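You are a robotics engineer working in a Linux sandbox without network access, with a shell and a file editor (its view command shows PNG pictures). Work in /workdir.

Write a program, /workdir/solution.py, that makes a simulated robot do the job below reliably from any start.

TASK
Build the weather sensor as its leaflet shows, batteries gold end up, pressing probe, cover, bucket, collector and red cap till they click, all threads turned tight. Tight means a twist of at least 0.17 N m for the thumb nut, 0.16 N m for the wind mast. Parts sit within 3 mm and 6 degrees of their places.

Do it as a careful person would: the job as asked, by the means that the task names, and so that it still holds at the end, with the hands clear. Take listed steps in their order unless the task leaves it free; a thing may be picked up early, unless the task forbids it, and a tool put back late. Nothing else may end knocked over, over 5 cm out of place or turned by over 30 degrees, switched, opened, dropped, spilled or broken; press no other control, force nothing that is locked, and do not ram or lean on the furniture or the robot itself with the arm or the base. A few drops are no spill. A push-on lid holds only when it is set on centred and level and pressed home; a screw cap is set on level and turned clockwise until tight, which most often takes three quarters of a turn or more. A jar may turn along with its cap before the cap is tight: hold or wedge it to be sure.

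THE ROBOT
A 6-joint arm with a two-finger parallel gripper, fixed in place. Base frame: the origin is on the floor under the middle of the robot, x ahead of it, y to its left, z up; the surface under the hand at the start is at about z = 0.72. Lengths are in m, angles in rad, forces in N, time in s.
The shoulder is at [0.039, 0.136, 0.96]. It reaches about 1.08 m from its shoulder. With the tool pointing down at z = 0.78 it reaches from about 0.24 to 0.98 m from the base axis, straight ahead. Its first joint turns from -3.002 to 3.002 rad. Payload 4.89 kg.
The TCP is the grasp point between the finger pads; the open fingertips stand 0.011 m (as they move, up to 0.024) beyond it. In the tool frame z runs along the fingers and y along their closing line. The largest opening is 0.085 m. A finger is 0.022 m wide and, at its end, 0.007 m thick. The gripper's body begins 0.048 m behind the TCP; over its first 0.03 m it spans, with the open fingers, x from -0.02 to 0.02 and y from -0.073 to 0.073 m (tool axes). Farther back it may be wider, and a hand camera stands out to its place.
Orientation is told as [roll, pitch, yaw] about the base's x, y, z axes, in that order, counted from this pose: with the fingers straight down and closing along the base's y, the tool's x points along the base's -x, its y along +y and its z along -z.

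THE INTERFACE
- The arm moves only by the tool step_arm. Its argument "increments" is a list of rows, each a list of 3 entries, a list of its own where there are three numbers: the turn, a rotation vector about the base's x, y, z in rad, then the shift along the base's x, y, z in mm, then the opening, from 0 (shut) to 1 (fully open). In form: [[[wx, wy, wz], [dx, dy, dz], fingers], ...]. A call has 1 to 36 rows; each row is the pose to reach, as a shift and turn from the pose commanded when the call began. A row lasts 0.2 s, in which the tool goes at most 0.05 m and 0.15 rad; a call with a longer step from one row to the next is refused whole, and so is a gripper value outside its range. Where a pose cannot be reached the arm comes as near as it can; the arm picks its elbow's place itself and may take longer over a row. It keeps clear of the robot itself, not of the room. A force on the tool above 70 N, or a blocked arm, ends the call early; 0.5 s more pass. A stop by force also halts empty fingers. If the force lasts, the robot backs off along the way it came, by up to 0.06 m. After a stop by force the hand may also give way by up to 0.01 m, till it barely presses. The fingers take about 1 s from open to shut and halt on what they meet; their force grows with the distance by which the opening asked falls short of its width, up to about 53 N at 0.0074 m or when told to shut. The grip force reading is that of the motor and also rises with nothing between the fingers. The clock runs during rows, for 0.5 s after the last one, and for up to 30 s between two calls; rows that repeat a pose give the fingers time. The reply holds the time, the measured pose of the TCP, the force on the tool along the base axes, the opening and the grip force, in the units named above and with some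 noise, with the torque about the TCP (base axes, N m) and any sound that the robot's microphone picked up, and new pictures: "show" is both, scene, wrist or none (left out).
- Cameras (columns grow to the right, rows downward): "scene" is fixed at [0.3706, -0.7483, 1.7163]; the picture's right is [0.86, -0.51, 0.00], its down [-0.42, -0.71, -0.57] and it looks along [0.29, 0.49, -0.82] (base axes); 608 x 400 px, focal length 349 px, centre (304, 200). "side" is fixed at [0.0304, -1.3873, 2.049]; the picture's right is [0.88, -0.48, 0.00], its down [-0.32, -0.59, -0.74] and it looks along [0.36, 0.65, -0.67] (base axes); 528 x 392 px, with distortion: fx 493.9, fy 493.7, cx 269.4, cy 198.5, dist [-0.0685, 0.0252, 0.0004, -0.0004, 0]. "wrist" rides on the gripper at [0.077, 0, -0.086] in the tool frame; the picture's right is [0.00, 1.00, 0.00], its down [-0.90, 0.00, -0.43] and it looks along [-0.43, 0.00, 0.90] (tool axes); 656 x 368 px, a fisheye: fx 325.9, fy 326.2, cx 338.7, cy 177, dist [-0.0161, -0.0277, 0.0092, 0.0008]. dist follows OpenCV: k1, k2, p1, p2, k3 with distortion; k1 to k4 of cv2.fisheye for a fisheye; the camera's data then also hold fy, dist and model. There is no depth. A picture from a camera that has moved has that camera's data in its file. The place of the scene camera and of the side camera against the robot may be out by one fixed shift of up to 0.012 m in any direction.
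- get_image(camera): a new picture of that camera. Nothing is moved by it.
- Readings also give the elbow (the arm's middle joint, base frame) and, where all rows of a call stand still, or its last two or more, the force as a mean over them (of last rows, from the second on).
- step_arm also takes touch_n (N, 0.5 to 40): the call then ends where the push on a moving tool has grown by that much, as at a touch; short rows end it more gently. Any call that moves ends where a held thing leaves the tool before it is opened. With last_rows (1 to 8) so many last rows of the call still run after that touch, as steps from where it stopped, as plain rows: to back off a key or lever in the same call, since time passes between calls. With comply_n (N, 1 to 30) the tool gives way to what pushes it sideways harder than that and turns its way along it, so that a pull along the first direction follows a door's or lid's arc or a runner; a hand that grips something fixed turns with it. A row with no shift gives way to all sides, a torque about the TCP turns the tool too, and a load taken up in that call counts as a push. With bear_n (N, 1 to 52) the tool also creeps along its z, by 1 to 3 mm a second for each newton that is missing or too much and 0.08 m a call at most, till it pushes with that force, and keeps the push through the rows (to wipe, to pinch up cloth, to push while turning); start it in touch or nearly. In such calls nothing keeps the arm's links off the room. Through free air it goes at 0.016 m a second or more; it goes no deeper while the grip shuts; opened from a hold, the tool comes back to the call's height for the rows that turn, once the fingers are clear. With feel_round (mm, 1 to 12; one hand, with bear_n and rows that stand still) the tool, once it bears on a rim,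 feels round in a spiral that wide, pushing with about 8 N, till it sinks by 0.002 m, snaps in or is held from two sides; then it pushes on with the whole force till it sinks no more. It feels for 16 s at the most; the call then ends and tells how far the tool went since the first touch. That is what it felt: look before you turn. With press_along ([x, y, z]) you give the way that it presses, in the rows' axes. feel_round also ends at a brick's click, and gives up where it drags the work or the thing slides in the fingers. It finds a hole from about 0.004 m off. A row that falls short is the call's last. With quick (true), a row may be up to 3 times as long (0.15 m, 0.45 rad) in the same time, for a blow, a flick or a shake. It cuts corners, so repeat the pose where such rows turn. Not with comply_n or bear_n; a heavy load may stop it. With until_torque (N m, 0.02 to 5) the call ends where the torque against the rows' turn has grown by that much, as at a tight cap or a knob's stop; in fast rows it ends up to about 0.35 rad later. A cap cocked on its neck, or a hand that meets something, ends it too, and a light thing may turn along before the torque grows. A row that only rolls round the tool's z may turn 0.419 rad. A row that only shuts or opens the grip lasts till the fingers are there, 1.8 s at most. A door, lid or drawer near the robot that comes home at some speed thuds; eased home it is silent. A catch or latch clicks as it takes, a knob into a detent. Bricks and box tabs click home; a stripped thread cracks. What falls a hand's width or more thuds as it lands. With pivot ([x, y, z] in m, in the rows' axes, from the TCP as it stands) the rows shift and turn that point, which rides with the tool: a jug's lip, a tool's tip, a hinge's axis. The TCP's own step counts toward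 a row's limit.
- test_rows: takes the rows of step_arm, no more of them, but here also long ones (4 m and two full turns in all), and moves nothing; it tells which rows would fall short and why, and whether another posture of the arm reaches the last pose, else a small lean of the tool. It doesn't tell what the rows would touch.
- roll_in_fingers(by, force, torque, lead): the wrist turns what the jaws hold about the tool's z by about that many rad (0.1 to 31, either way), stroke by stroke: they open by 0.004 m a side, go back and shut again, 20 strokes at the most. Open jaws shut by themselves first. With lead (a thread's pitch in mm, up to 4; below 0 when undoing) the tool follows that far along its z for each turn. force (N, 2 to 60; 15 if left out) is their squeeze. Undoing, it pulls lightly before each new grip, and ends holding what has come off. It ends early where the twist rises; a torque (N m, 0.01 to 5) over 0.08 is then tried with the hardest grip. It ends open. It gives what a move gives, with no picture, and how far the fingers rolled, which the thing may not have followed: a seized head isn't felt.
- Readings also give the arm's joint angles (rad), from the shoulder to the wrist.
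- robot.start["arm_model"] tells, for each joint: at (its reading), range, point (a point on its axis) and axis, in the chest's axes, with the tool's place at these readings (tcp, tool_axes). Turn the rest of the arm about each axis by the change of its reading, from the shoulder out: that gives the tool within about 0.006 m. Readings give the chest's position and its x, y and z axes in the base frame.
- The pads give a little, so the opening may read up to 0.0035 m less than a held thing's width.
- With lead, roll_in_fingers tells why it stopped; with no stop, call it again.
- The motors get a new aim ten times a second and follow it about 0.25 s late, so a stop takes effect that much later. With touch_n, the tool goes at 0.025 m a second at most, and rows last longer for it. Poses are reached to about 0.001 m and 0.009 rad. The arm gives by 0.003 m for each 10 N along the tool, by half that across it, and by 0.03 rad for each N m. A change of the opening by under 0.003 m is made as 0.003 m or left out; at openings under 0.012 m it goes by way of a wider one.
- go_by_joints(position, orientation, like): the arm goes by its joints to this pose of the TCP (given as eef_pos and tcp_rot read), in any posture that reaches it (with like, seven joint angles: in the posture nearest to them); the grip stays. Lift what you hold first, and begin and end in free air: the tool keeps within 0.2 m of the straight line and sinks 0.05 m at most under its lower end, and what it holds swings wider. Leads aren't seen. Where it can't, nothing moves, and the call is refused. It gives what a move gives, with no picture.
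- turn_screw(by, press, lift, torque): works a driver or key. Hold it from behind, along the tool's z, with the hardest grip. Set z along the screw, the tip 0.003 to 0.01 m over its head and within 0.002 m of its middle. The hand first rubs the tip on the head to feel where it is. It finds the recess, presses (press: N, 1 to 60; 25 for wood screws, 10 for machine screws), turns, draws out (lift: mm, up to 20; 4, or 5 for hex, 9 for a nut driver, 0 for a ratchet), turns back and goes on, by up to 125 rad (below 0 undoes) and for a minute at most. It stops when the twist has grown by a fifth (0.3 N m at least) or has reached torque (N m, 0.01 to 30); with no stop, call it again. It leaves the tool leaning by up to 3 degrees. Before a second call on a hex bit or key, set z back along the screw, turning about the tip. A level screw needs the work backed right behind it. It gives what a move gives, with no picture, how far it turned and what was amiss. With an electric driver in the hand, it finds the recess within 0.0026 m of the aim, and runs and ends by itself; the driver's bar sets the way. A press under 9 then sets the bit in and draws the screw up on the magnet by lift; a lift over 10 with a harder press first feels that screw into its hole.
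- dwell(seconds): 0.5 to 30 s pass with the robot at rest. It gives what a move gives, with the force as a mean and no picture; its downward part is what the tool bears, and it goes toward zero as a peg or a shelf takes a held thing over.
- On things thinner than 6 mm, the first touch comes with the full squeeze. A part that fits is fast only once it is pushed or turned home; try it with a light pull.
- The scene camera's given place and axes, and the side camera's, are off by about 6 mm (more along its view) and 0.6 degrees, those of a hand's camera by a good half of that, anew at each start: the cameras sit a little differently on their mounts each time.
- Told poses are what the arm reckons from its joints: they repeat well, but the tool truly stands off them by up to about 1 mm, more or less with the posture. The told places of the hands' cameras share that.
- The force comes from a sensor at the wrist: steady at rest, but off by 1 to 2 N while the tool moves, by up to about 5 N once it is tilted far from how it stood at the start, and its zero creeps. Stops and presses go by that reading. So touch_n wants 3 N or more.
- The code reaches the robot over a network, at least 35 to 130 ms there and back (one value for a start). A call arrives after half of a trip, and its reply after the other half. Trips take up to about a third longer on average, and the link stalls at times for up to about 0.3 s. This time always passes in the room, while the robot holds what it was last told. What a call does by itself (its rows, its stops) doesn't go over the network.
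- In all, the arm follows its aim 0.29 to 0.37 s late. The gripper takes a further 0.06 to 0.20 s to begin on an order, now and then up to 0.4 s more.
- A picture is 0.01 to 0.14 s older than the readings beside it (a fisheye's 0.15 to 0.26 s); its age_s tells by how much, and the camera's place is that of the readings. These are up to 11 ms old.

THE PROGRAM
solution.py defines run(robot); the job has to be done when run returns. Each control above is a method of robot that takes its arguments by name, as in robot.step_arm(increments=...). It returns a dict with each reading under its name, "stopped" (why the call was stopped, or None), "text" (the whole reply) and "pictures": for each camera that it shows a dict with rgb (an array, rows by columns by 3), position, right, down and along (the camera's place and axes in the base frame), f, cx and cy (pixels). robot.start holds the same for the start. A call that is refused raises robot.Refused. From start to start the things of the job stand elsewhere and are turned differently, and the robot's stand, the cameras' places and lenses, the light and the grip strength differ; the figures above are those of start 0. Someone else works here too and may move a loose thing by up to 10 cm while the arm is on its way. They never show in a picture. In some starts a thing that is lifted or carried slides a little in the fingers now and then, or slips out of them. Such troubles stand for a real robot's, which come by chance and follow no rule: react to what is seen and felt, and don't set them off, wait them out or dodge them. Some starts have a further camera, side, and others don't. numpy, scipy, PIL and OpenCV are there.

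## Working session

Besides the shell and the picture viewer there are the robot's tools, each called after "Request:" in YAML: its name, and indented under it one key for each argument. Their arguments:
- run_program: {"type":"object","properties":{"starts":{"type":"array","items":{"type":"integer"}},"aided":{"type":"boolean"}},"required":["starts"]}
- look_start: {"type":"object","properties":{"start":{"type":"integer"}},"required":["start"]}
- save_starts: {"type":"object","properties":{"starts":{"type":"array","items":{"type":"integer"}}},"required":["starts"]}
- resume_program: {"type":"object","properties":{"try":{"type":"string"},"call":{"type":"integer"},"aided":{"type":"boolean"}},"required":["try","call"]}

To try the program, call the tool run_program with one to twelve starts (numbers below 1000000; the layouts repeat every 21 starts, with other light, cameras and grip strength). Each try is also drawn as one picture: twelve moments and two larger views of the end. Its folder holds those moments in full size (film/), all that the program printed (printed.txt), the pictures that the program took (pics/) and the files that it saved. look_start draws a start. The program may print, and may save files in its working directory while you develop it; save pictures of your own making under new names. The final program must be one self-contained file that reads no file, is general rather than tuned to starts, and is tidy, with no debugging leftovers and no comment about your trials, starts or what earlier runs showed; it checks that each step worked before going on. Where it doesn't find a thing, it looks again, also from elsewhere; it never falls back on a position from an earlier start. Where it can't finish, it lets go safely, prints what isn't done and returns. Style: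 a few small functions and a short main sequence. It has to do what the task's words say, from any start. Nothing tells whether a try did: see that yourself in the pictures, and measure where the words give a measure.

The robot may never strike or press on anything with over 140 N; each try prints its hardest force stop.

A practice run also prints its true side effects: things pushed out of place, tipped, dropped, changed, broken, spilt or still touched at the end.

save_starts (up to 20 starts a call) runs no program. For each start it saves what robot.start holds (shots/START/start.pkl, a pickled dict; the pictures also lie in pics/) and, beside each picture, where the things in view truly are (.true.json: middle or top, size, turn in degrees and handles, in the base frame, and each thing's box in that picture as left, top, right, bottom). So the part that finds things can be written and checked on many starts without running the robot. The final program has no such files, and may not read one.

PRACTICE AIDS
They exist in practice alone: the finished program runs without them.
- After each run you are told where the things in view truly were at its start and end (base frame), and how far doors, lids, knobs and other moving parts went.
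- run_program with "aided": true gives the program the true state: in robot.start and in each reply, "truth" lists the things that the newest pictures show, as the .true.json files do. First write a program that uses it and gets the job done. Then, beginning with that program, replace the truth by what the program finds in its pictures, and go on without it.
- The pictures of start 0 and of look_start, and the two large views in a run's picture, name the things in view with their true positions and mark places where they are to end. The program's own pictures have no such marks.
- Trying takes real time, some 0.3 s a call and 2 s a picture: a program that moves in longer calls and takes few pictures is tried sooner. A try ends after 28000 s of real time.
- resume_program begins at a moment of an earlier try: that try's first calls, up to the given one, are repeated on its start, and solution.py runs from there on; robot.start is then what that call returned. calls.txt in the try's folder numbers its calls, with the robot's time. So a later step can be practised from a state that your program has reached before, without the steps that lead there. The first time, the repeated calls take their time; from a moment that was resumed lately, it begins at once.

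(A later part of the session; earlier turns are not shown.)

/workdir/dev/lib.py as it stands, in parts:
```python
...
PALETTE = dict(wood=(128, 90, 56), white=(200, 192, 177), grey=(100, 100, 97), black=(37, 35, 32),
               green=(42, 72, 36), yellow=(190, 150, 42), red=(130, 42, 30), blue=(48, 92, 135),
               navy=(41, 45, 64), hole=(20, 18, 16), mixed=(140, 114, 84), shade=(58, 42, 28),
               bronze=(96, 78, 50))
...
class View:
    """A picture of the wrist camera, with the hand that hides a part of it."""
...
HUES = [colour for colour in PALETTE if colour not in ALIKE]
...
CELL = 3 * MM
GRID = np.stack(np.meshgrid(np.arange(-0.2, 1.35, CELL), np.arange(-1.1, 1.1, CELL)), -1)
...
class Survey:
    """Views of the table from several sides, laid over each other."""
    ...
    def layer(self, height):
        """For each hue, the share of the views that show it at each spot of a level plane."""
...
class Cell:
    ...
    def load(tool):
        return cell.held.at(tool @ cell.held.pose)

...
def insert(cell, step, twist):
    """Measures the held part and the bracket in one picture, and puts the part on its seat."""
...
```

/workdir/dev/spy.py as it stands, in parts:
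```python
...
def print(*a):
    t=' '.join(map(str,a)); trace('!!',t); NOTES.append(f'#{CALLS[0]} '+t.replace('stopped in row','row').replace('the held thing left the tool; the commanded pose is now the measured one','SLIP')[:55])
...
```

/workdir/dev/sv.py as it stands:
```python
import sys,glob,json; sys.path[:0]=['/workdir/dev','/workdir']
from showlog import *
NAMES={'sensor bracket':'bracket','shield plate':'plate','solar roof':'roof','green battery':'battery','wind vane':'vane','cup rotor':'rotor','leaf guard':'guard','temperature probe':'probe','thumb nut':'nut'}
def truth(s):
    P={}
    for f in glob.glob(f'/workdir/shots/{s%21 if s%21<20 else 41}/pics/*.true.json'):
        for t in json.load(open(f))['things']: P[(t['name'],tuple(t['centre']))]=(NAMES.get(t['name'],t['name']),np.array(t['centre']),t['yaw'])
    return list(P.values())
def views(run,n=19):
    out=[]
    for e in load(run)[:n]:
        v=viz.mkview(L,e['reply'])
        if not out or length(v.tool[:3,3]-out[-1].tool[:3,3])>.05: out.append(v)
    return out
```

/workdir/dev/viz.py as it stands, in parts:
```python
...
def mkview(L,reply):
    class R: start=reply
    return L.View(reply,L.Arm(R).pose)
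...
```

Request:
run_program:
  starts: [0,2,7,10,12,13,14,15,16,17,18,19]

```text
start 0: the program ran to its end; ended at 2829 s after 981 calls; force stops 0; side effects: none; picture: runs/018_start0/film.png
truly, at the start (base frame, m): sensor bracket middle [0.755, -0.2, 0.791], turned -90.0 degrees; shield plate middle [0.583, -0.095, 0.728], turned -7.0 degrees; shield plate middle [0.598, 0.089, 0.728], turned -80.0 degrees; shield plate middle [0.531, 0.234, 0.728], turned -78.0 degrees; shield plate middle [0.905, 0.293, 0.728], turned -33.0 degrees; shield plate middle [0.692, 0.215, 0.728], turned -57.0 degrees; solar roof middle [0.779, 0.063, 0.727], turned -154.0 degrees; green battery middle [0.585, -0.008, 0.745], turned 168.0 degrees; green battery middle [0.576, -0.188, 0.745], turned 149.0 degrees; green battery middle [0.624, -0.525, 0.745], turned 175.0 degrees; wind vane middle [0.557, -0.579, 0.733], turned -87.0 degrees; cup rotor middle [0.778, -0.621, 0.742], turned 1.0 degrees; leaf guard middle [0.654, -0.627, 0.733], turned 81.0 degrees; temperature probe middle [0.669, -0.055, 0.728], turned -97.0 degrees; thumb nut middle [0.801, 0.222, 0.728], turned 90.0 degrees; thumb nut middle [0.619, -0.17, 0.728], turned -131.0 degrees
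truly, at the end (base frame, m): sensor bracket middle [0.755, -0.198, 0.791], turned -90.0 degrees; shield plate middle [0.755, -0.064, 0.767], turned -90.0 degrees; shield plate middle [0.755, -0.063, 0.782], turned -90.0 degrees; shield plate middle [0.755, -0.064, 0.812], turned -90.0 degrees; shield plate middle [0.754, -0.064, 0.827], turned -90.0 degrees; shield plate middle [0.755, -0.064, 0.797], turned -90.0 degrees; solar roof middle [0.755, -0.063, 0.842], turned 90.0 degrees; green battery middle [0.734, -0.164, 0.785], turned 154.0 degrees; green battery middle [0.755, -0.164, 0.785], turned 150.0 degrees; green battery middle [0.775, -0.164, 0.785], turned -154.0 degrees; wind vane middle [0.557, -0.579, 0.733], turned -87.0 degrees; cup rotor middle [0.778, -0.621, 0.742], turned 1.0 degrees; leaf guard middle [0.654, -0.627, 0.733], turned 79.0 degrees; temperature probe middle [0.755, -0.063, 0.787], turned 49.0 degrees; thumb nut middle [0.755, -0.097, 0.857], turned 45.0 degrees; thumb nut middle [0.755, -0.029, 0.857], turned -163.0 degrees
built 0/20; #797 guard: the bracket is not where it was; #854 guard: the bracket is not where it was; #913 guard: the bracket is not where it was; #975 guard: the bracket is not where it was; #981 Not done: guard, mast, vane, rotor, cap

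start 2: the program ran to its end; ended at 1613 s after 608 calls; force stops 0; side effects: none; picture: runs/018_start2/film.png
truly, at the start (base frame, m): sensor bracket middle [0.655, -0.2, 0.791], turned -90.0 degrees; shield plate middle [0.533, -0.062, 0.728], turned -84.0 degrees; shield plate middle [0.487, 0.062, 0.728], turned 78.0 degrees; shield plate middle [0.486, 0.173, 0.728], turned -175.0 degrees; shield plate middle [0.732, 0.23, 0.728], turned 171.0 degrees; shield plate middle [0.62, 0.224, 0.728], turned 89.0 degrees; solar roof middle [0.675, 0.051, 0.727], turned 1.0 degrees; green battery middle [0.448, -0.319, 0.745], turned -44.0 degrees; green battery middle [0.477, -0.441, 0.745], turned -16.0 degrees; green battery middle [0.45, -0.205, 0.745], turned 179.0 degrees; wind vane middle [0.465, -0.629, 0.733], turned -96.0 degrees; cup rotor middle [0.574, -0.499, 0.742], turned -81.0 degrees; leaf guard middle [0.604, -0.652, 0.733], turned -135.0 degrees; temperature probe middle [0.575, 0.043, 0.728], turned 125.0 degrees; thumb nut middle [0.488, -0.221, 0.728], turned -92.0 degrees; thumb nut middle [0.785, -0.107, 0.728], turned 21.0 degrees
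truly, at the end (base frame, m): sensor bracket middle [0.654, -0.196, 0.791], turned -90.0 degrees; shield plate middle [0.654, -0.062, 0.767], turned -91.0 degrees; shield plate middle [0.654, -0.062, 0.782], turned -90.0 degrees; shield plate middle [0.654, -0.062, 0.812], turned 90.0 degrees; shield plate middle [0.655, -0.062, 0.827], turned 90.0 degrees; shield plate middle [0.654, -0.062, 0.797], turned -90.0 degrees; solar roof middle [0.654, -0.061, 0.842], turned -90.0 degrees; green battery middle [0.633, -0.162, 0.785], turned -15.0 degrees; green battery middle [0.675, -0.162, 0.785], turned 13.0 degrees; green battery middle [0.654, -0.162, 0.785], turned -165.0 degrees; wind vane middle [0.465, -0.629, 0.733], turned -96.0 degrees; cup rotor middle [0.574, -0.499, 0.742], turned -81.0 degrees; leaf guard middle [0.609, -0.658, 0.733], turned -141.0 degrees; temperature probe middle [0.654, -0.061, 0.787], turned 175.0 degrees; thumb nut middle [0.654, -0.095, 0.857], turned -109.0 degrees; thumb nut middle [0.654, -0.027, 0.857], turned -15.0 degrees
built 0/20; #440 guard: the bracket is not where it was; #502 guard: the bracket is not where it was; #551 guard: the bracket is not where it was; #602 guard: the bracket is not where it was; #608 Not done: guard, mast, vane, rotor, cap

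start 7: the program did not end by itself; ended at 146 s after 56 calls; force stops 0; side effects: none; picture: runs/018_start7/film.png
truly, at the start (base frame, m): sensor bracket middle [0.742, -0.329, 0.791], turned -135.0 degrees; shield plate middle [0.936, -0.287, 0.728], turned -142.0 degrees; shield plate middle [0.729, -0.094, 0.728], turned -131.0 degrees; shield plate middle [0.953, 0.16, 0.728], turned 59.0 degrees; shield plate middle [0.834, -0.025, 0.728], turned -121.0 degrees; shield plate middle [1.096, 0.038, 0.728], turned 8.0 degrees; solar roof middle [0.948, -0.123, 0.727], turned 37.0 degrees; green battery middle [0.498, -0.263, 0.745], turned -162.0 degrees; green battery middle [0.541, -0.388, 0.745], turned 37.0 degrees; green battery middle [0.456, -0.615, 0.745], turned 91.0 degrees; wind vane middle [0.381, -0.415, 0.733], turned -142.0 degrees; cup rotor middle [0.522, -0.522, 0.742], turned 151.0 degrees; leaf guard middle [0.346, -0.611, 0.733], turned 43.0 degrees; temperature probe middle [0.641, -0.144, 0.728], turned 25.0 degrees; thumb nut middle [1.021, -0.011, 0.728], turned 101.0 degrees; thumb nut middle [0.692, -0.178, 0.728], turned -177.0 degrees
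truly, at the end (base frame, m): sensor bracket middle [0.742, -0.329, 0.791], turned -135.0 degrees; shield plate middle [0.936, -0.287, 0.728], turned -142.0 degrees; shield plate middle [0.729, -0.094, 0.728], turned -131.0 degrees; shield plate middle [0.953, 0.16, 0.728], turned 59.0 degrees; shield plate middle [0.834, -0.025, 0.728], turned -121.0 degrees; shield plate middle [1.096, 0.038, 0.728], turned 8.0 degrees; solar roof middle [0.948, -0.123, 0.727], turned 37.0 degrees; green battery middle [0.498, -0.263, 0.745], turned -162.0 degrees; green battery middle [0.541, -0.388, 0.745], turned 37.0 degrees; green battery middle [0.456, -0.615, 0.745], turned 91.0 degrees; wind vane middle [0.381, -0.415, 0.733], turned -142.0 degrees; cup rotor middle [0.522, -0.522, 0.742], turned 151.0 degrees; leaf guard middle [0.346, -0.611, 0.733], turned 43.0 degrees; temperature probe middle [0.641, -0.144, 0.728], turned 25.0 degrees; thumb nut middle [1.021, -0.011, 0.728], turned 101.0 degrees; thumb nut middle [0.692, -0.178, 0.728], turned -177.0 degrees

start 10: the simulator could not run this start; take another

start 12: the program ran to its end; ended at 747 s after 294 calls; force stops 0; side effects: none; picture: runs/018_start12/film.png
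truly, at the start (base frame, m): sensor bracket middle [0.746, -0.322, 0.791], turned -135.0 degrees; shield plate middle [0.698, -0.183, 0.728], turned -177.0 degrees; shield plate middle [0.813, 0.017, 0.728], turned 174.0 degrees; shield plate middle [0.956, 0.127, 0.728], turned -107.0 degrees; shield plate middle [0.883, -0.085, 0.728], turned -136.0 degrees; shield plate middle [1.117, -0.051, 0.728], turned 94.0 degrees; solar roof middle [0.972, -0.25, 0.727], turned 40.0 degrees; green battery middle [0.913, -0.353, 0.745], turned -91.0 degrees; green battery middle [0.603, -0.214, 0.745], turned 176.0 degrees; green battery middle [0.904, -0.306, 0.745], turned 164.0 degrees; wind vane middle [0.493, -0.389, 0.733], turned 136.0 degrees; cup rotor middle [0.435, -0.469, 0.742], turned -144.0 degrees; leaf guard middle [0.447, -0.674, 0.733], turned 5.0 degrees; temperature probe middle [0.978, -0.044, 0.728], turned -156.0 degrees; thumb nut middle [1.064, -0.152, 0.728], turned -90.0 degrees; thumb nut middle [0.804, -0.41, 0.728], turned -22.0 degrees
truly, at the end (base frame, m): sensor bracket middle [0.746, -0.322, 0.791], turned -135.0 degrees; shield plate middle [0.842, -0.226, 0.782], turned -135.0 degrees; shield plate middle [0.842, -0.227, 0.797], turned -135.0 degrees; shield plate middle [0.842, -0.227, 0.813], turned -135.0 degrees; shield plate middle [0.842, -0.226, 0.768], turned -135.0 degrees; shield plate middle [1.117, -0.051, 0.728], turned 94.0 degrees; solar roof middle [0.972, -0.25, 0.727], turned 40.0 degrees; green battery middle [0.913, -0.353, 0.745], turned -91.0 degrees; green battery middle [0.603, -0.214, 0.745], turned 176.0 degrees; green battery middle [0.904, -0.306, 0.745], turned 164.0 degrees; wind vane middle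 [0.493, -0.389, 0.733], turned 136.0 degrees; cup rotor middle [0.435, -0.469, 0.742], turned -144.0 degrees; leaf guard middle [0.447, -0.674, 0.733], turned 5.0 degrees; temperature probe middle [0.841, -0.226, 0.787], turned 165.0 degrees; thumb nut middle [1.064, -0.152, 0.728], turned -90.0 degrees; thumb nut middle [0.804, -0.41, 0.728], turned -22.0 degrees
built 0/20; #192 plate: the plate cannot be taken; #228 plate: the plate cannot be taken; #260 plate: the plate cannot be taken; #294 plate: the plate cannot be taken; #294 Not done: plate, roof, nut, nut, battery, battery, batt

start 13: the simulator could not run this start; take another

start 14: the program ran to its end; ended at 576 s after 198 calls; force stops 0; side effects: none; picture: runs/018_start14/film.png
truly, at the start (base frame, m): sensor bracket middle [0.534, 0.18, 0.791], turned -45.0 degrees; shield plate middle [0.612, 0.308, 0.728], turned 136.0 degrees; shield plate middle [0.354, 0.108, 0.728], turned 129.0 degrees; shield plate middle [0.211, 0.306, 0.728], turned 119.0 degrees; shield plate middle [0.421, 0.525, 0.728], turned -59.0 degrees; shield plate middle [0.121, 0.404, 0.728], turned 76.0 degrees; solar roof middle [0.305, 0.382, 0.727], turned 160.0 degrees; green battery middle [0.359, 0.228, 0.745], turned -115.0 degrees; green battery middle [0.634, 0.221, 0.745], turned -119.0 degrees; green battery middle [0.696, 0.18, 0.745], turned 20.0 degrees; wind vane middle [0.699, -0.265, 0.733], turned 137.0 degrees; cup rotor middle [0.744, -0.146, 0.742], turned 43.0 degrees; leaf guard middle [0.92, -0.06, 0.733], turned -47.0 degrees; temperature probe middle [0.722, -0.04, 0.728], turned -119.0 degrees; thumb nut middle [0.458, 0.137, 0.728], turned -131.0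 degrees; thumb nut middle [0.439, 0.049, 0.728], turned -5.0 degrees
truly, at the end (base frame, m): sensor bracket middle [0.534, 0.18, 0.791], turned -45.0 degrees; shield plate middle [0.612, 0.308, 0.728], turned 136.0 degrees; shield plate middle [0.354, 0.108, 0.728], turned 129.0 degrees; shield plate middle [0.211, 0.306, 0.728], turned 119.0 degrees; shield plate middle [0.421, 0.525, 0.728], turned -59.0 degrees; shield plate middle [0.121, 0.404, 0.728], turned 76.0 degrees; solar roof middle [0.305, 0.382, 0.727], turned 160.0 degrees; green battery middle [0.359, 0.228, 0.745], turned -115.0 degrees; green battery middle [0.634, 0.221, 0.745], turned -119.0 degrees; green battery middle [0.696, 0.18, 0.745], turned 20.0 degrees; wind vane middle [0.699, -0.265, 0.733], turned 137.0 degrees; cup rotor middle [0.744, -0.146, 0.742], turned 43.0 degrees; leaf guard middle [0.92, -0.06, 0.733], turned -47.0 degrees; temperature probe middle [0.722, -0.04, 0.728], turned -119.0 degrees; thumb nut middle [0.458, 0.137, 0.728], turned -131.0 degrees; thumb nut middle [0.439, 0.049, 0.728], turned -5.0 degrees
built 0/20; #53 probe: no probe is to be seen; #108 probe: no probe is to be seen; #149 probe: no probe is to be seen; #198 probe: no probe is to be seen; #198 Not done: probe, plate, plate, plate, plate, plate, roo

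start 15: the simulator could not run this start; take another

start 16: the program did not end by itself; ended at 74 s after 37 calls; force stops 0; side effects: none; picture: runs/018_start16/film.png
truly, at the start (base frame, m): sensor bracket middle [0.675, -0.392, 0.791], turned -135.0 degrees; shield plate middle [0.661, -0.18, 0.728], turned 132.0 degrees; shield plate middle [0.742, -0.074, 0.728], turned -138.0 degrees; shield plate middle [0.914, 0.049, 0.728], turned 164.0 degrees; shield plate middle [0.805, -0.134, 0.728], turned -137.0 degrees; shield plate middle [0.984, -0.244, 0.728], turned -116.0 degrees; solar roof middle [0.864, -0.187, 0.727], turned -135.0 degrees; green battery middle [0.793, -0.399, 0.745], turned -66.0 degrees; green battery middle [0.787, -0.49, 0.745], turned 127.0 degrees; green battery middle [0.768, -0.454, 0.745], turned -177.0 degrees; wind vane middle [0.221, -0.635, 0.733], turned -128.0 degrees; cup rotor middle [0.443, -0.593, 0.742], turned -126.0 degrees; leaf guard middle [0.336, -0.734, 0.733], turned -120.0 degrees; temperature probe middle [0.567, -0.241, 0.728], turned 31.0 degrees; thumb nut middle [1.043, -0.141, 0.728], turned 73.0 degrees; thumb nut middle [0.524, -0.291, 0.728], turned -108.0 degrees
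truly, at the end (base frame, m): sensor bracket middle [0.675, -0.392, 0.791], turned -135.0 degrees; shield plate middle [0.661, -0.18, 0.728], turned 132.0 degrees; shield plate middle [0.742, -0.074, 0.728], turned -138.0 degrees; shield plate middle [0.914, 0.049, 0.728], turned 164.0 degrees; shield plate middle [0.805, -0.134, 0.728], turned -137.0 degrees; shield plate middle [0.984, -0.244, 0.728], turned -116.0 degrees; solar roof middle [0.864, -0.187, 0.727], turned -135.0 degrees; green battery middle [0.793, -0.399, 0.745], turned -66.0 degrees; green battery middle [0.787, -0.49, 0.745], turned 127.0 degrees; green battery middle [0.768, -0.454, 0.745], turned -177.0 degrees; wind vane middle [0.221, -0.635, 0.733], turned -128.0 degrees; cup rotor middle [0.443, -0.593, 0.742], turned -126.0 degrees; leaf guard middle [0.336, -0.734, 0.733], turned -120.0 degrees; temperature probe middle [0.567, -0.241, 0.728], turned 31.0 degrees; thumb nut middle [1.043, -0.141, 0.728], turned 73.0 degrees; thumb nut middle [0.524, -0.291, 0.728], turned -108.0 degrees

start 17: the simulator could not run this start; take another

start 18: the program did not end by itself; ended at 164 s after 56 calls; force stops 0; side effects: none; picture: runs/018_start18/film.png
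truly, at the start (base frame, m): sensor bracket middle [0.707, 0.135, 0.791], turned -91.0 degrees; shield plate middle [0.532, 0.283, 0.728], turned -78.0 degrees; shield plate middle [0.536, 0.404, 0.728], turned -96.0 degrees; shield plate middle [0.533, 0.627, 0.728], turned 96.0 degrees; shield plate middle [0.634, 0.449, 0.728], turned 62.0 degrees; shield plate middle [0.768, 0.657, 0.728], turned 4.0 degrees; solar roof middle [0.823, 0.249, 0.727], turned 86.0 degrees; green battery middle [0.62, 0.179, 0.745], turned -84.0 degrees; green battery middle [0.795, 0.115, 0.745], turned -159.0 degrees; green battery middle [0.834, 0.023, 0.745], turned -1.0 degrees; wind vane middle [0.506, -0.252, 0.733], turned -77.0 degrees; cup rotor middle [0.614, -0.2, 0.742], turned -98.0 degrees; leaf guard middle [0.823, -0.279, 0.733], turned 156.0 degrees; temperature probe middle [0.515, 0.496, 0.728], turned -22.0 degrees; thumb nut middle [0.837, 0.095, 0.728], turned -174.0 degrees; thumb nut middle [0.78, 0.395, 0.728], turned -27.0 degrees
truly, at the end (base frame, m): sensor bracket middle [0.707, 0.135, 0.791], turned -91.0 degrees; shield plate middle [0.532, 0.283, 0.728], turned -78.0 degrees; shield plate middle [0.536, 0.404, 0.728], turned -96.0 degrees; shield plate middle [0.533, 0.627, 0.728], turned 96.0 degrees; shield plate middle [0.634, 0.449, 0.728], turned 62.0 degrees; shield plate middle [0.768, 0.657, 0.728], turned 4.0 degrees; solar roof middle [0.823, 0.249, 0.727], turned 86.0 degrees; green battery middle [0.62, 0.179, 0.745], turned -84.0 degrees; green battery middle [0.795, 0.115, 0.745], turned -159.0 degrees; green battery middle [0.834, 0.023, 0.745], turned -1.0 degrees; wind vane middle [0.506, -0.252, 0.733], turned -77.0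 degrees; cup rotor middle [0.614, -0.2, 0.742], turned -98.0 degrees; leaf guard middle [0.823, -0.279, 0.733], turned 156.0 degrees; temperature probe middle [0.515, 0.496, 0.728], turned -22.0 degrees; thumb nut middle [0.837, 0.095, 0.728], turned -174.0 degrees; thumb nut middle [0.78, 0.395, 0.728], turned -27.0 degrees

start 19: the program ran to its end; ended at 2223 s after 750 calls; force stops 0; side effects: none; picture: runs/018_start19/film.png
truly, at the start (base frame, m): sensor bracket middle [0.534, 0.251, 0.791], turned -45.0 degrees; shield plate middle [0.377, 0.208, 0.728], turned -24.0 degrees; shield plate middle [0.198, 0.357, 0.728], turned -29.0 degrees; shield plate middle [0.059, 0.421, 0.728], turned -89.0 degrees; shield plate middle [0.281, 0.646, 0.728], turned -167.0 degrees; shield plate middle [0.335, 0.497, 0.728], turned 48.0 degrees; solar roof middle [0.569, 0.364, 0.727], turned -49.0 degrees; green battery middle [0.714, 0.254, 0.745], turned 78.0 degrees; green battery middle [0.685, 0.08, 0.745], turned -150.0 degrees; green battery middle [0.852, -0.042, 0.745], turned 123.0 degrees; wind vane middle [0.677, -0.155, 0.733], turned -38.0 degrees; cup rotor middle [0.69, -0.033, 0.742], turned -46.0 degrees; leaf guard middle [0.951, -0.01, 0.733], turned -35.0 degrees; temperature probe middle [0.425, 0.108, 0.728], turned 103.0 degrees; thumb nut middle [0.161, 0.563, 0.728], turned -97.0 degrees; thumb nut middle [0.441, 0.5, 0.728], turned -20.0 degrees
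truly, at the end (base frame, m): sensor bracket middle [0.533, 0.235, 0.791], turned -44.0 degrees; shield plate middle [0.437, 0.328, 0.767], turned -44.0 degrees; shield plate middle [0.436, 0.328, 0.797], turned -44.0 degrees; shield plate middle [0.437, 0.329, 0.827], turned 136.0 degrees; shield plate middle [0.437, 0.329, 0.812], turned 136.0 degrees; shield plate middle [0.437, 0.328, 0.782], turned -44.0 degrees; solar roof middle [0.437, 0.328, 0.842], turned -44.0 degrees; green battery middle [0.508, 0.26, 0.785], turned 79.0 degrees; green battery middle [0.494, 0.244, 0.785], turned -133.0 degrees; green battery middle [0.522, 0.274, 0.785], turned 171.0 degrees; wind vane middle [0.677, -0.155, 0.733], turned -38.0 degrees; cup rotor middle [0.69, -0.033, 0.742], turned -46.0 degrees; leaf guard middle [0.951, -0.01, 0.733], turned -35.0 degrees; temperature probe middle [0.436, 0.329, 0.787], turned 89.0 degrees; thumb nut middle [0.461, 0.305, 0.857], turned -161.0 degrees; thumb nut middle [0.412, 0.352, 0.857], turned -64.0 degrees
built 0/20; #302 cover: the cover is not where it was; #387 cover: the bracket is not where it was; #575 cover: the cover cannot be taken; #750 cover: the cover cannot be taken; #750 Not done: cover, bucket, collector, guard, mast, vane,
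```

```bash
cd /workdir; free -m; cat /sys/fs/cgroup/memory.max 2>/dev/null; cat /sys/fs/cgroup/memory.events 2>/dev/null; cat /sys/fs/cgroup/memory.peak 2>/dev/null; ls -d runs/018*; for s in 7 16 18; do echo == $s; tail -c 400 runs/018_start$s/printed.txt; tail -2 runs/018_start$s/calls.txt | cut -c1-200; done; grep -m 24 matches runs/018_start14/trace.txt | cut -c1-230
```

```text
               total        used        free      shared  buff/cache   available
Mem:            3984         319        3428          13         464        3665
Swap:              0           0           0
runs/018_start0
runs/018_start10
runs/018_start12
runs/018_start13
runs/018_start14
runs/018_start15
runs/018_start16
runs/018_start17
runs/018_start18
runs/018_start19
runs/018_start2
runs/018_start7
== 7
55 144.9 s step_arm
56 146.1 s step_arm
== 16
36 70.5 s step_arm
37 74.1 s step_arm
== 18
55 162.8 s step_arm
56 163.8 s step_arm
  matches bracket [('', 1.27, 514, 191, 1)]
  matches leaflet [('', 1.1, 726, 390, 1)]
  matches leaflet [('', 1.48, 729, 395, 1)]
  matches collector [('', 0.27, 355, 110, 1), ('', 0.19, 210, 306, 0), ('', 0.13, 603, 301, 1), ('', 0.07, 131, 397, 1), ('', 0.03, 414, 512, 1), ('', -0.03, 305, 372, 1)]
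  matches plate [('p', 1.61, 211, 306, 1), ('r', 1.59, 305, 381, 1), ('p', 1.56, 354, 108, 1), ('p', 1.53, 611, 307, 1), ('p', 1.49, 421, 525, 1), ('p', 1.46, 121, 403, 1)]
  matches mast [('', 1.48, 525, 394, 0), ('', 0.05, 66, 317, 1)]
  matches cover [('', 0.15, 517, -42, 0), ('', 0.14, -48, 565, 0), ('', 0.1, 70, 312, 0), ('', -0.05, 610, 749, 0), ('', -0.07, 568, 788, 0), ('', -0.09, 527, 832, 0)]
  matches rotor [('', 0.03, 474, 85, 1), ('', -0.19, 422, 97, -1), ('', -0.25, 394, 31, -1), ('', -0.26, 532, -33, 1), ('', -0.27, 475, 32, 1), ('', -1.01, 478, 181, 1)]
  matches guard [('', -0.27, 69, 298, 1), ('', -0.28, 455, 166, 1), ('', -0.29, 506, -45, 1), ('', -0.38, 458, 58, 1), ('', -0.39, 474, 114, 1), ('', -0.39, 512, 74, 1)]
  matches vane []
  matches bucket [('', 1.4, 470, -35, 0)]
  matches probe []
  matches nut [('', 1.42, 458, 137, 1), ('', 1.3, 439, 49, 1)]
  matches cap [('', 1.56, 706, 244, 1)]
  matches battery [('', 0.83, 696, 180, 1), ('', 0.8, 359, 227, 1), ('', 0.79, 633, 221, 1)]
  matches block [('', 0.93, 509, 49, 1), ('', 0.19, 528, -23, 1)]
  matches collector [('', 0.36, 375, 978, 0), ('', 0.16, 495, 867, 0), ('', 0.12, 739, 147, 0), ('', -0.06, 629, 718, 0), ('', -0.07, 42, 342, 0), ('', -0.65, 624, 635, 0)]
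  matches cover [('', 0.17, 517, -42, 0), ('', 0.14, -48, 565, 0), ('', 0.1, 70, 312, 0), ('', -0.05, 610, 749, 0), ('', -0.07, 568, 788, 0), ('', -0.09, 527, 832, 0)]
  matches rotor [('', -0.25, 114, 271, -1), ('', -0.28, 532, -33, 1), ('', -0.36, 367, 9, 1), ('', -0.36, 54, 331, 1), ('', -0.4, 548, 27, -1), ('', -0.41, 516, 65, -1)]
  matches guard [('', -0.27, 69, 298, 1), ('', -0.32, 546, -21, 1), ('', -0.33, 489, 61, 1), ('', -0.44, 546, 42, 1)]
  matches vane []
  matches probe []
  matches battery [('', 0.83, 696, 180, 1), ('', 0.8, 359, 227, 1), ('', 0.79, 633, 221, 1)]
  matches block [('', 0.93, 509, 49, 1), ('', 0.19, 528, -23, 1)]
```

```bash
cd /workdir && cat > dev/d3.py <<'E'
"""table layer of runs' first overview"""
import sys,time; sys.path.insert(0,'/workdir/dev')
from sv import *
ims=[]
for run in sys.argv[1:]:
    log=load(run); V=[viz.mkview(L,e['reply']) for e in log[:18] if e['reply']['eef_pos'][2]>1.08]; View.mount=log[0]['mount']
    S=Survey(V,.72); lay=S.layer(.72); im=np.einsum('kyx,kc->yxc',np.float32(lay),np.float32([PALETTE[h] for h in HUES])).clip(0,255).astype(np.uint8).copy()
    cv2.polylines(im,[np.int32((S.edge-GRID[0,0])/CELL)],1,(255,255,0)); ims.append(im)
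cv2.imwrite('/workdir/v/a.png',np.hstack(ims)[...,::-1])
E
python dev/d3.py 018_start14 018_start19 018_start12
```

```text
(no output)
```

View /workdir/v/a.png

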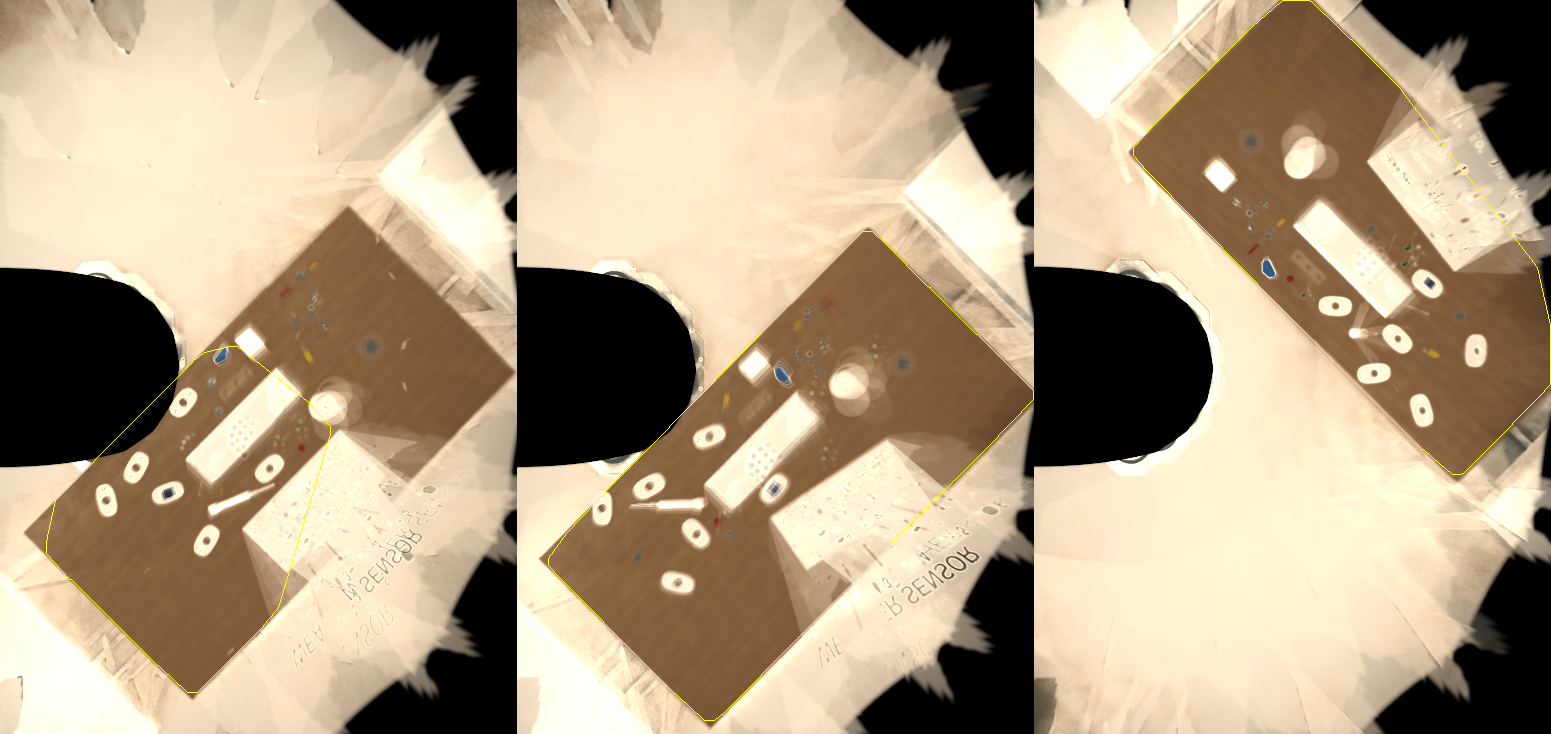

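```bash
cd /workdir && grep -H -e 'left the tool' -e 'fit calibrate' runs/018*/trace.txt | cut -c6-190; grep on_seat runs/018_start0/trace.txt | cut -c10-70 | paste - - | head -20;  python dev/hand.py 018_start2 018_start19 018_start12 | cut -c1-170
```

```text
018_start0/trace.txt:  fit calibrate bracket q=0.88 moved [-0.5, 1.1, 2.0, 0.0, 0.0, 0.2] pic 26 mount [ 78.7   1.4 -88.5]
018_start0/trace.txt:  #769 press_with_fingertips<fasten  t=2323 (754.3,-337.0,164.6) F=[0.4, 0.1, -1.1] Tz=-0.03 w=74.5 g=0 stopped in row 3: the held thing left the tool
018_start12/trace.txt:  fit calibrate bracket q=0.85 moved [-2.9, 1.6, 2.4, 0.0, 0.0, -0.0] pic 26 mount [ 81.5   0.9 -88. ]
018_start14/trace.txt:  fit calibrate bracket q=0.89 moved [5.5, 3.4, 1.3, 0.0, 0.0, 0.4] pic 25 mount [ 74.8   0.9 -89.9]
018_start19/trace.txt:  fit calibrate bracket q=0.88 moved [-3.3, 3.4, 1.6, 0.0, 0.0, 0.5] pic 26 mount [ 75.3  -1.7 -78.4]
018_start2/trace.txt:  fit calibrate bracket q=0.83 moved [1.1, 0.5, 1.7, 0.0, 0.0, 0.4] pic 26 mount [ 73.4  -0.2 -81.7]
 probe -0.44 [-0.0, -0.4, -0.6, -0.8, 1.6, 0.0] pic 30	 probe 0.92 [0.0, -0.2, -0.6, 0.2, -0.1, 0.0] pic 56
 plate 0.21 [0.9, 1.0, 108.1, 1.2, -0.1, 0.3] pic 60	 plate 0.8 [0.3, -0.5, -0.2, 0.0, 0.2, -0.1] pic 68
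 plate 0.09 [-2.5, 1.0, 90.7, 0.3, 1.9, -1.1] pic 72	 plate 0.85 [-0.0, -0.1, -0.1, 0.2, 0.2, 0.2] pic 80
 plate 0.07 [-0.6, -1.1, -2.0, 1.7, -0.2, -0.1] pic 84	 plate 0.95 [0.3, -0.2, -0.1, -0.0, -0.1, -0.1] pic 92
 plate 0.02 [0.1, -0.3, -0.5, -0.4, -0.5, 1.9] pic 96	 plate 1.11 [0.3, -0.2, -0.2, -0.0, 0.2, -0.0] pic 104
 plate 0.17 [0.3, -0.4, -1.4, -1.0, -1.4, 1.2] pic 108	 plate 1.18 [-0.6, -0.2, -0.2, 0.1, 0.4, -0.2] pic 116
 roof 0.12 [-0.6, 0.6, 0.1, 1.4, 2.5, -0.1] pic 120	 roof 0.32 [0.1, -0.7, -4.6, -3.8, -1.1, -1.9] pic 147
 roof 1.32 [-0.0, -0.0, 1.3, -0.0, 0.0, 0.3] pic 155	 nut -0.3 [0.8, -2.0, 1.0, 0.1, -1.2, -0.0] pic 159
 nut 1.34 [-0.2, 0.3, 1.8, -0.2, -0.9, -0.0] pic 167	 nut -0.25 [-0.1, 2.1, 16.7, -0.5, 0.5, -0.0] pic 171
 nut 1.47 [-0.1, 0.8, 1.8, 0.5, -0.2, -0.0] pic 179	 battery -0.46 [-0.7, 1.4, 1.0, 0.8, 1.0, 0.0] pic 183
 battery 0.59 [0.1, 0.2, 1.8, 1.0, -0.9, 0.0] pic 191	 battery -0.27 [-0.4, 0.1, 18.3, -4.5, 0.2, 0.0] pic 195
 battery 0.6 [-0.4, 0.3, 1.6, 0.3, 0.2, -0.0] pic 203	 battery -0.34 [-1.0, 0.1, 17.1, -1.4, -1.0, 0.0] pic 207
 battery 0.48 [-0.7, 1.3, 1.6, 0.9, 0.8, 0.0] pic 215	 cover -0.05 [-2.5, -2.4, 1.6, -2.4, 0.3, -0.1] pic 219
 cover 0.81 [0.5, 0.6, 1.1, 0.3, -0.3, -0.5] pic 240	 bucket -0.46 [0.1, 0.7, 2.1, -0.6, -0.1, 1.6] pic 244
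 bucket 1.07 [0.4, 0.5, 1.8, -0.2, -0.1, -0.1] pic 263	 collector -0.19 [-0.9, 0.8, 18.1, 0.3, 4.1, -0.0] pic 267
 collector 1.2 [-0.1, 1.1, 1.5, -0.1, -0.0, -0.0] pic 275	 guard 0.5 [-0.3, 1.1, 17.8, 0.0, -0.0, -0.0] pic 279
 guard -0.46 [0.5, 0.6, 0.8, 0.3, -1.4, 0.0] pic 303	 guard -0.46 [1.5, -0.8, -0.8, -1.2, -1.8, 0.0] pic 328
 guard -0.45 [1.7, -0.5, -0.5, -1.4, -0.5, -0.0] pic 354	
018_start2
 probe 40 g.36(0.2,0.2) .20|.29(-0.5,0.7,0.7;-0.0,-0.7)
 probe 0 g.47(0.3,0.2) .37|.46(0.4,-0.3,0.2;0.9,-0.0) f ok6.7 p25 p40 c.55(0.6,-0.4,-0.6)
 plate 0 g.89(0.1,0.3) .71|.70(-0.1,0.0,0.0;0.0,-0.0) ok5.0 c.70(0.3,-0.1,1.6)
 plate 0 g.83(-0.2,0.1) .73|.75(0.1,0.0,-0.4;0.1,-0.0) ok-0.2 c.78(0.0,0.5,1.0)
 plate 0 g.82(0.1,-0.1) .72|.77(0.0,0.0,-0.2;0.1,-0.0) ok-0.1 c.80(-0.3,0.4,0.7)
 plate 0 g.82(-0.1,0.3) .75|.74(0.0,0.0,-0.1;0.0,-0.1) ok-0.2 c.83(-0.3,-0.1,0.4)
 plate 0 g.82(0.4,0.2) .14|.72(2.2,-0.1,1.5;0.6,-0.1) ok-0.2 c.87(0.6,0.0,0.6)
 roof 0 g.63(-0.5,-0.0) .23|.90(3.6,0.1,0.1;1.1,-0.1) f ok-0.1 c.85(-0.5,0.7,0.2)
 nut 0 g.69(-0.0,-0.2) .73|.60(-0.7,0.1,0.8;-0.1,-0.0) ok6.0 c.70(-0.4,0.1,-0.5)
 nut 0 g.62(-0.1,-0.0) .74|.64(-0.2,0.1,0.1;-0.2,-0.0) ok5.8 c.73(0.3,-0.8,-1.7)
 batte 0 g.62(-0.1,-0.2) .54|.62(0.7,0.2,-0.7;0.3,0.0) ok0.0 c.72(-0.8,0.6,1.8)
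 batte 0 g.62(0.0,0.3) .51|.51(0.3,-0.0,-0.2;0.3,-0.0) ok0.0 c.70(-0.6,0.2,1.0)
 batte 0 g.64(0.2,0.2) .51|.59(0.7,0.1,-0.4;0.7,-0.0) f ok0.3 c.71(-0.7,-0.5,1.2)
 cover 0 g.62(0.2,0.1) .62|.71(0.2,-0.4,0.6;1.5,-0.0) ok1.4 p25 c.60(-0.2,0.9,0.4)
 bucke 0 g.51(-0.3,-0.1) .46|.92(-0.6,0.1,1.5;-0.9,0.0)
 bucke 40 g.71(0.3,-0.1) .30|.87(-1.9,0.3,1.9;-1.9,0.1)
 bucke 0 g.74(0.0,-0.1) .70|.77(-0.3,-0.2,0.7;-0.1,0.4) ok1.3 p25 p40 c.67(-0.1,1.8,2.3)
 colle 0 g.90(0.9,-0.7) .82|.84(-0.6,0.1,0.1;-0.5,-0.0) ok1.3 p25t c.93(-0.3,0.5,0.0)
 guard 0 g.77(0.1,0.3) .05|.06(0.4,0.4,-0.4;-0.7,-0.0) !! guard: the bracket is not where it was .01|.06(-2.4,0.3,0.1;-2.1,-0.0)
 guard 0 g.85(-0.0,0.3) .82|.86(0.0,0.0,-0.3;0.3,-0.0) !! guard: the bracket is not where it was .84|.88(0.0,0.0,-0.2;0.3,-0.0)
 guard 0 g.83(0.2,0.0) .21|.87(0.0,0.1,3.9;0.2,0.0) !! guard: the bracket is not where it was .86|.86(-0.1,-0.0,0.1;0.0,0.0)
 guard 0 g.78(0.3,-0.4) .81|.86(0.1,0.1,-0.5;0.2,0.0) !! guard: the bracket is not where it was .81|.85(0.1,0.0,-0.3;0.4,0.0) !! Not done: guard, mast, vane, rotor, cap
018_start19
 probe 40 g.52(-0.1,0.1) .16|.37(-1.5,-0.4,1.5;0.1,-1.3)
 probe 0 g.65(-0.1,0.1) .41|.46(0.2,-0.2,0.3;0.2,-0.0) f ok6.2 p25 p40 c.62(0.4,-0.4,-0.1)
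 plate 0 g.82(-0.1,1.1) .84|.86(-0.1,0.0,-0.2;0.1,-0.0) f ok4.5 c.75(0.0,0.5,1.1)
 plate 0 g.82(0.3,0.1) .81|.88(-0.1,0.0,-0.1;-0.0,-0.0) ok0.1 c.76(-0.1,0.6,1.1)
 plate 0 g.82(0.2,-0.7) .82|.84(-0.1,0.0,-0.1;0.0,0.0) ok-0.2 c.76(-0.8,0.4,0.5)
 plate 0 g.84(0.2,0.1) .79|.89(-0.0,0.0,-0.1;0.1,-0.0) f ok-0.2 c.90(-0.2,1.1,0.9)
 plate 0 g.81(0.4,-0.2) .78|.84(-0.0,0.0,-0.2;0.0,0.1) ok-0.4 c.88(-0.1,0.5,0.6)
 roof 0 g.71(0.1,-0.3) .87|.90(0.1,0.0,-0.3;0.1,-0.0) f ok-0.5 c.79(-1.1,-0.9,0.5)
 nut 0 g.67(0.2,-0.0) .66|.73(0.1,0.1,-0.2;-0.2,0.0) ok6.1 c.71(-0.3,-0.1,0.1)
 nut 0 g.69(-0.4,0.3) .68|.66(0.3,0.0,-0.4;0.4,-0.0) ok5.6 c.64(0.0,-0.1,0.0)
 batte 0 g.48(-0.1,-0.5) .42|.53(0.9,0.5,-0.8;0.2,0.0) ok-0.1 c.74(-0.6,0.2,1.0)
 batte 0 g.42(0.1,0.3) .52|.54(1.0,-0.2,-1.1;0.5,-0.0) ok-0.1 c.77(-0.6,-0.6,1.1)
 batte 0 g.45(-0.4,-0.2) .39|.49(0.4,-0.5,0.0;0.4,0.0) f ok-0.4 c.71(0.2,-0.3,0.5)
 cover 40 !! cover: the cover is not where it was
 cover 40 g.70(-0.4,0.4) .77|.86(0.9,0.2,-0.6;0.2,0.0)
 cover 0 g.77(-0.2,-0.3) .53|.60(0.8,0.3,0.4;2.1,0.4) !! cover: the bracket is not where it was .73|.82(-0.4,0.5,0.3;1.0,0.2)
 cover 0 g.35(0.8,1.0) .44|.52(-1.1,-0.2,1.7;0.4,0.5)
 cover 0 g.42(0.5,0.3) .42|.48(-1.1,0.1,1.7;0.3,0.8)
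 cover 0 g.34(0.6,0.7) .40|.51(-0.5,0.0,0.9;-0.0,1.2)
 cover 0 g.29(0.2,0.6) .38|.51(-0.9,0.2,1.3;0.1,0.6)
 cover 0 g.37(0.7,0.6) .39|.51(-1.1,-0.0,1.6;-0.0,1.1)
 cover 0 g.35(0.6,0.9) .40|.49(-1.1,-0.2,1.5;0.1,-0.2) !! cover: the cover cannot be taken
 cover 0 g.34(0.9,-0.8) .39|.49(-0.7,0.2,0.9;-0.1,-0.1)
 cover 0 g.33(0.5,-0.1) .39|.50(-1.1,0.3,1.5;-0.0,0.5)
 cover 0 g.38(0.7,0.4) .46|.51(-0.6,0.2,0.9;0.1,0.6)
 cover 0 g.37(0.8,0.7) .46|.52(-0.8,0.1,0.8;-0.6,0.7)
 cover 0 g.36(0.4,0.6) .45|.49(-1.0,-0.2,1.5;0.2,1.4)
 cover 0 g.37(0.5,0.5) .44|.54(-1.2,-0.2,1.6;0.2,0.5) !! cover: the cover cannot be taken !! Not done: cover, bucket, collector, guard, mast
018_start12
 probe 0 g.19(0.3,-0.2) .21|.42(0.1,0.1,0.0;-1.3,-0.8)
 probe 40 g.30(-0.1,0.7) .22|.56(-1.1,-0.2,0.2;1.7,-1.3)
 probe 0 g.60(-0.0,0.4) .52|.57(0.1,0.2,0.5;0.7,0.0) f ok5.6 p25 c.70(0.1,0.2,-0.5)
 plate 0 g.84(0.4,0.2) .84|.80(0.0,0.0,-0.3;-0.0,0.0) ok4.5 c.79(-0.0,-0.3,1.4)
 plate 0 g.82(-0.0,0.8) .81|.84(0.0,-0.0,-0.2;-0.1,0.1) ok0.1 c.86(-0.7,-0.4,1.0)
 plate 0 g.82(0.4,0.1) .82|.84(-0.0,-0.0,-0.2;-0.1,0.1) ok0.1 c.91(-0.2,-0.6,0.8)
 plate 0 g.77(0.3,-0.2) .77|.82(0.1,-0.0,-0.5;0.0,0.1) ok-0.4 c.92(0.3,-0.4,0.9) !! plate: the plate cannot be taken !! plate: the plate cannot be taken !! plate: the pla
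```

```bash
cd /workdir && grep -B9 -m1 '^!!' runs/018_start0/trace.txt | cut -c1-170; echo; grep -B12 -A8 -m1 '^!!' runs/018_start2/trace.txt | cut -c1-170; echo; grep -B14 -m1 '^!!' runs/018_start19/trace.txt | cut -c1-170; grep -e 'matches cover' -e 'verify cover' -e hollow runs/018_start19/trace.txt | cut -c1-150 | head -32
```

```text
   foot True [-0.5, 0.0, -0.4, -0.1, -0.1, -0.2]
  #309 release<fasten  t=845 (754.6,-65.1,120.8) F=[-0.3, 0.0, 0.1] Tz=0.01 w=64.4 g=0
  #310 release<fasten  t=846 (754.7,-65.1,171.3) F=[-0.2, -0.2, -0.5] Tz=-0.01 w=64.4 g=0
  fit confirm plate q=0.86 moved [-0.4, 0.5, 0.9, 0.0, 0.0, 0.0] pic 112
  on_seat plate 1.18 [-0.6, -0.2, -0.2, 0.1, 0.4, -0.2] pic 116
  on_seat roof 0.12 [-0.6, 0.6, 0.1, 1.4, 2.5, -0.1] pic 120
== 6 roof at call 329 real 1381s cpu 134s
 pick roof r=0.721 up=1 lean=0 open=76 hold=56.2
  fit approach roof q=0.00 moved [0.0, 0.0, 0.0, 0.0, 0.0, 0.0] pic 121
!! roof: the roof is not where it was

 pick guard r=0.849 up=1 lean=0 open=34 hold=14
  fit approach guard q=0.91 moved [0.3, 0.1, 0.0, 0.0, 0.0, 0.0] pic 116
  #434 seize<pick  t=1203 (604.7,-652.5,61.2) F=[-0.3, 1.3, 1.9] Tz=0.02 w=34.5 g=0
  #435 seize<pick {'touch_n': 6} t=1205 (604.7,-652.4,36.4) F=[-0.6, 0.3, 1.6] Tz=-0.01 w=34.5 g=0
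  #436 seize<pick  t=1207 (604.7,-652.3,36.5) F=[-0.4, 0.7, 1.8] Tz=-0.01 w=14.0 g=55
  fit seize guard q=0.77 moved [0.1, 0.3, 0.0, 0.0, 0.0, -0.0] pic 117
  #438 pick<fetch  t=1209 (604.8,-652.1,58.3) F=[-0.4, 0.6, 0.7] Tz=-0.01 w=14.0 g=54
  low_route (18, [53, 53, 53, 53, 56, 93, 101, 126, 171])
  #439 travel<insert  t=1214 (655.6,-335.1,183.2) F=[-0.1, 1.1, 0.6] Tz=0.0 w=13.6 g=54 heard: pop
  fit measure_held guard q=0.05 moved [-0.0, 0.0, -0.0, 0.0, 0.0, 0.0] pic 118
  fit measure_held guard q=0.06 moved [0.4, 0.4, -0.4, -0.0, -0.7, -0.0] pic 118
  fit insert bracket q=0.21 moved [-0.8, -0.3, 0.0, 0.0, 0.0, -0.3] pic 118
!! guard: the bracket is not where it was
  set_down guard (604.5,-651.9,0.0) [0.0, 0.0, 0.0]
  low_route (18, [171, 127, 101, 93, 56, 53, 53, 53, 53])
  fit measure_held guard q=0.01 moved [0.0, 0.0, 0.0, -0.0, 0.0, -0.0] pic 119
  fit measure_held guard q=0.06 moved [-2.4, 0.3, 0.1, -0.0, -2.1, -0.0] pic 119
  #443 set_down<let_go  t=1222 (606.1,-654.6,49.4) F=[2.3, -2.3, 8.1] Tz=-0.02 w=14.0 g=55
  #444 set_down<let_go {'touch_n': 3} t=1223 (605.4,-652.9,45.2) F=[-0.2, 0.4, 0.8] Tz=0.0 w=14.0 g=55 stopped in row 3: TOUCH
  #445 release<set_down  t=1225 (605.4,-653.0,45.4) F=[0.0, 0.5, 1.0] Tz=0.01 w=34.5 g=0
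  #446 release<set_down  t=1226 (605.6,-653.1,95.2) F=[-0.2, 1.2, 0.8] Tz=-0.01 w=34.5 g=0

== 12 cover at call 292 real 1907s cpu 116s
  matches cover [('', 1.22, 497, -16, 0), ('', -0.33, 314, 362, -1)]
  verify cover 1.2 [517.   4. 737.] [-0.7  -0.71  0.  ] pic 89
   hollow 0.76
  verify cover 1.23 [497. -16. 737.] [0.7  0.71 0.  ] pic 89
   hollow 0.84
  verify cover 1.23 [497. -16. 737.] [0.7  0.71 0.  ] pic 89
   hollow 0.84
  verify cover 1.2 [517.   4. 737.] [-0.7  -0.71  0.  ] pic 89
   hollow 0.76
  fit <genexpr> cover q=0.62 moved [0.1, -0.0, 0.0, -0.0, -0.0, 0.1] pic 89
  fit <genexpr> cover q=0.60 moved [0.0, -0.0, 0.3, 0.3, 1.0, 0.3] pic 89
 pick cover r=0.437 up=0 lean=40 open=85 hold=73.4
  fit approach cover q=0.05 moved [1.9, 1.6, 0.0, 0.0, -0.0, 1.9] pic 90
!! cover: the cover is not where it was
  matches cover [('', 1.37, 517, 4, 0)]
  matches cover [('', 1.22, 497, -16, 0), ('', -0.33, 314, 362, -1)]
  verify cover 1.2 [517.   4. 737.] [-0.7  -0.71  0.  ] pic 89
   hollow 0.76
  verify cover 1.23 [497. -16. 737.] [0.7  0.71 0.  ] pic 89
   hollow 0.84
  verify cover 1.23 [497. -16. 737.] [0.7  0.71 0.  ] pic 89
   hollow 0.84
  verify cover 1.2 [517.   4. 737.] [-0.7  -0.71  0.  ] pic 89
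   hollow 0.76
  matches cover [('', 1.41, 501, 63, 0)]
  matches cover [('', 1.19, 501, 63, 0), ('', -0.4, 315, 357, 1)]
  verify cover 1.19 [501.  63. 737.] [-0.7  -0.71  0.  ] pic 112
   hollow 0.84
  verify cover 1.18 [501.  63. 737.] [-0.7  -0.71  0.  ] pic 112
   hollow 0.84
  verify cover 1.13 [481.  43. 737.] [0.7  0.71 0.  ] pic 112
   hollow 0.81
  verify cover 1.13 [481.  43. 737.] [0.7  0.71 0.  ] pic 112
   hollow 0.81
  matches cover [('', 1.24, 501, 63, 0), ('', -0.37, 324, 353, -1)]
  verify cover 1.23 [501.  63. 737.] [-0.7  -0.71  0.  ] pic 116
   hollow 0.83
  verify cover 1.23 [501.  63. 737.] [-0.7  -0.71  0.  ] pic 116
   hollow 0.83
  verify cover 1.16 [482.  43. 737.] [0.7  0.71 0.  ] pic 116
   hollow 0.79
  verify cover 1.16 [482.  43. 737.] [0.7  0.71 0.  ] pic 116
   hollow 0.79
  matches cover [('', 1.1, 479, 520, 1), ('', 0.65, 472, 51, 0)]
  verify cover 1.26 [479. 520. 734.] [-0.  0.  1.] pic 123
   hollow 0.5
```

```bash
cd /workdir && python dev/showlog.py 018_start19 86 87 88 89 90 109 110 111 112 raw && python - <<'E'
import cv2; im=cv2.imread('/workdir/v/a.png'); print(im.shape)
E
```

```text
(975, 1560, 3)
```

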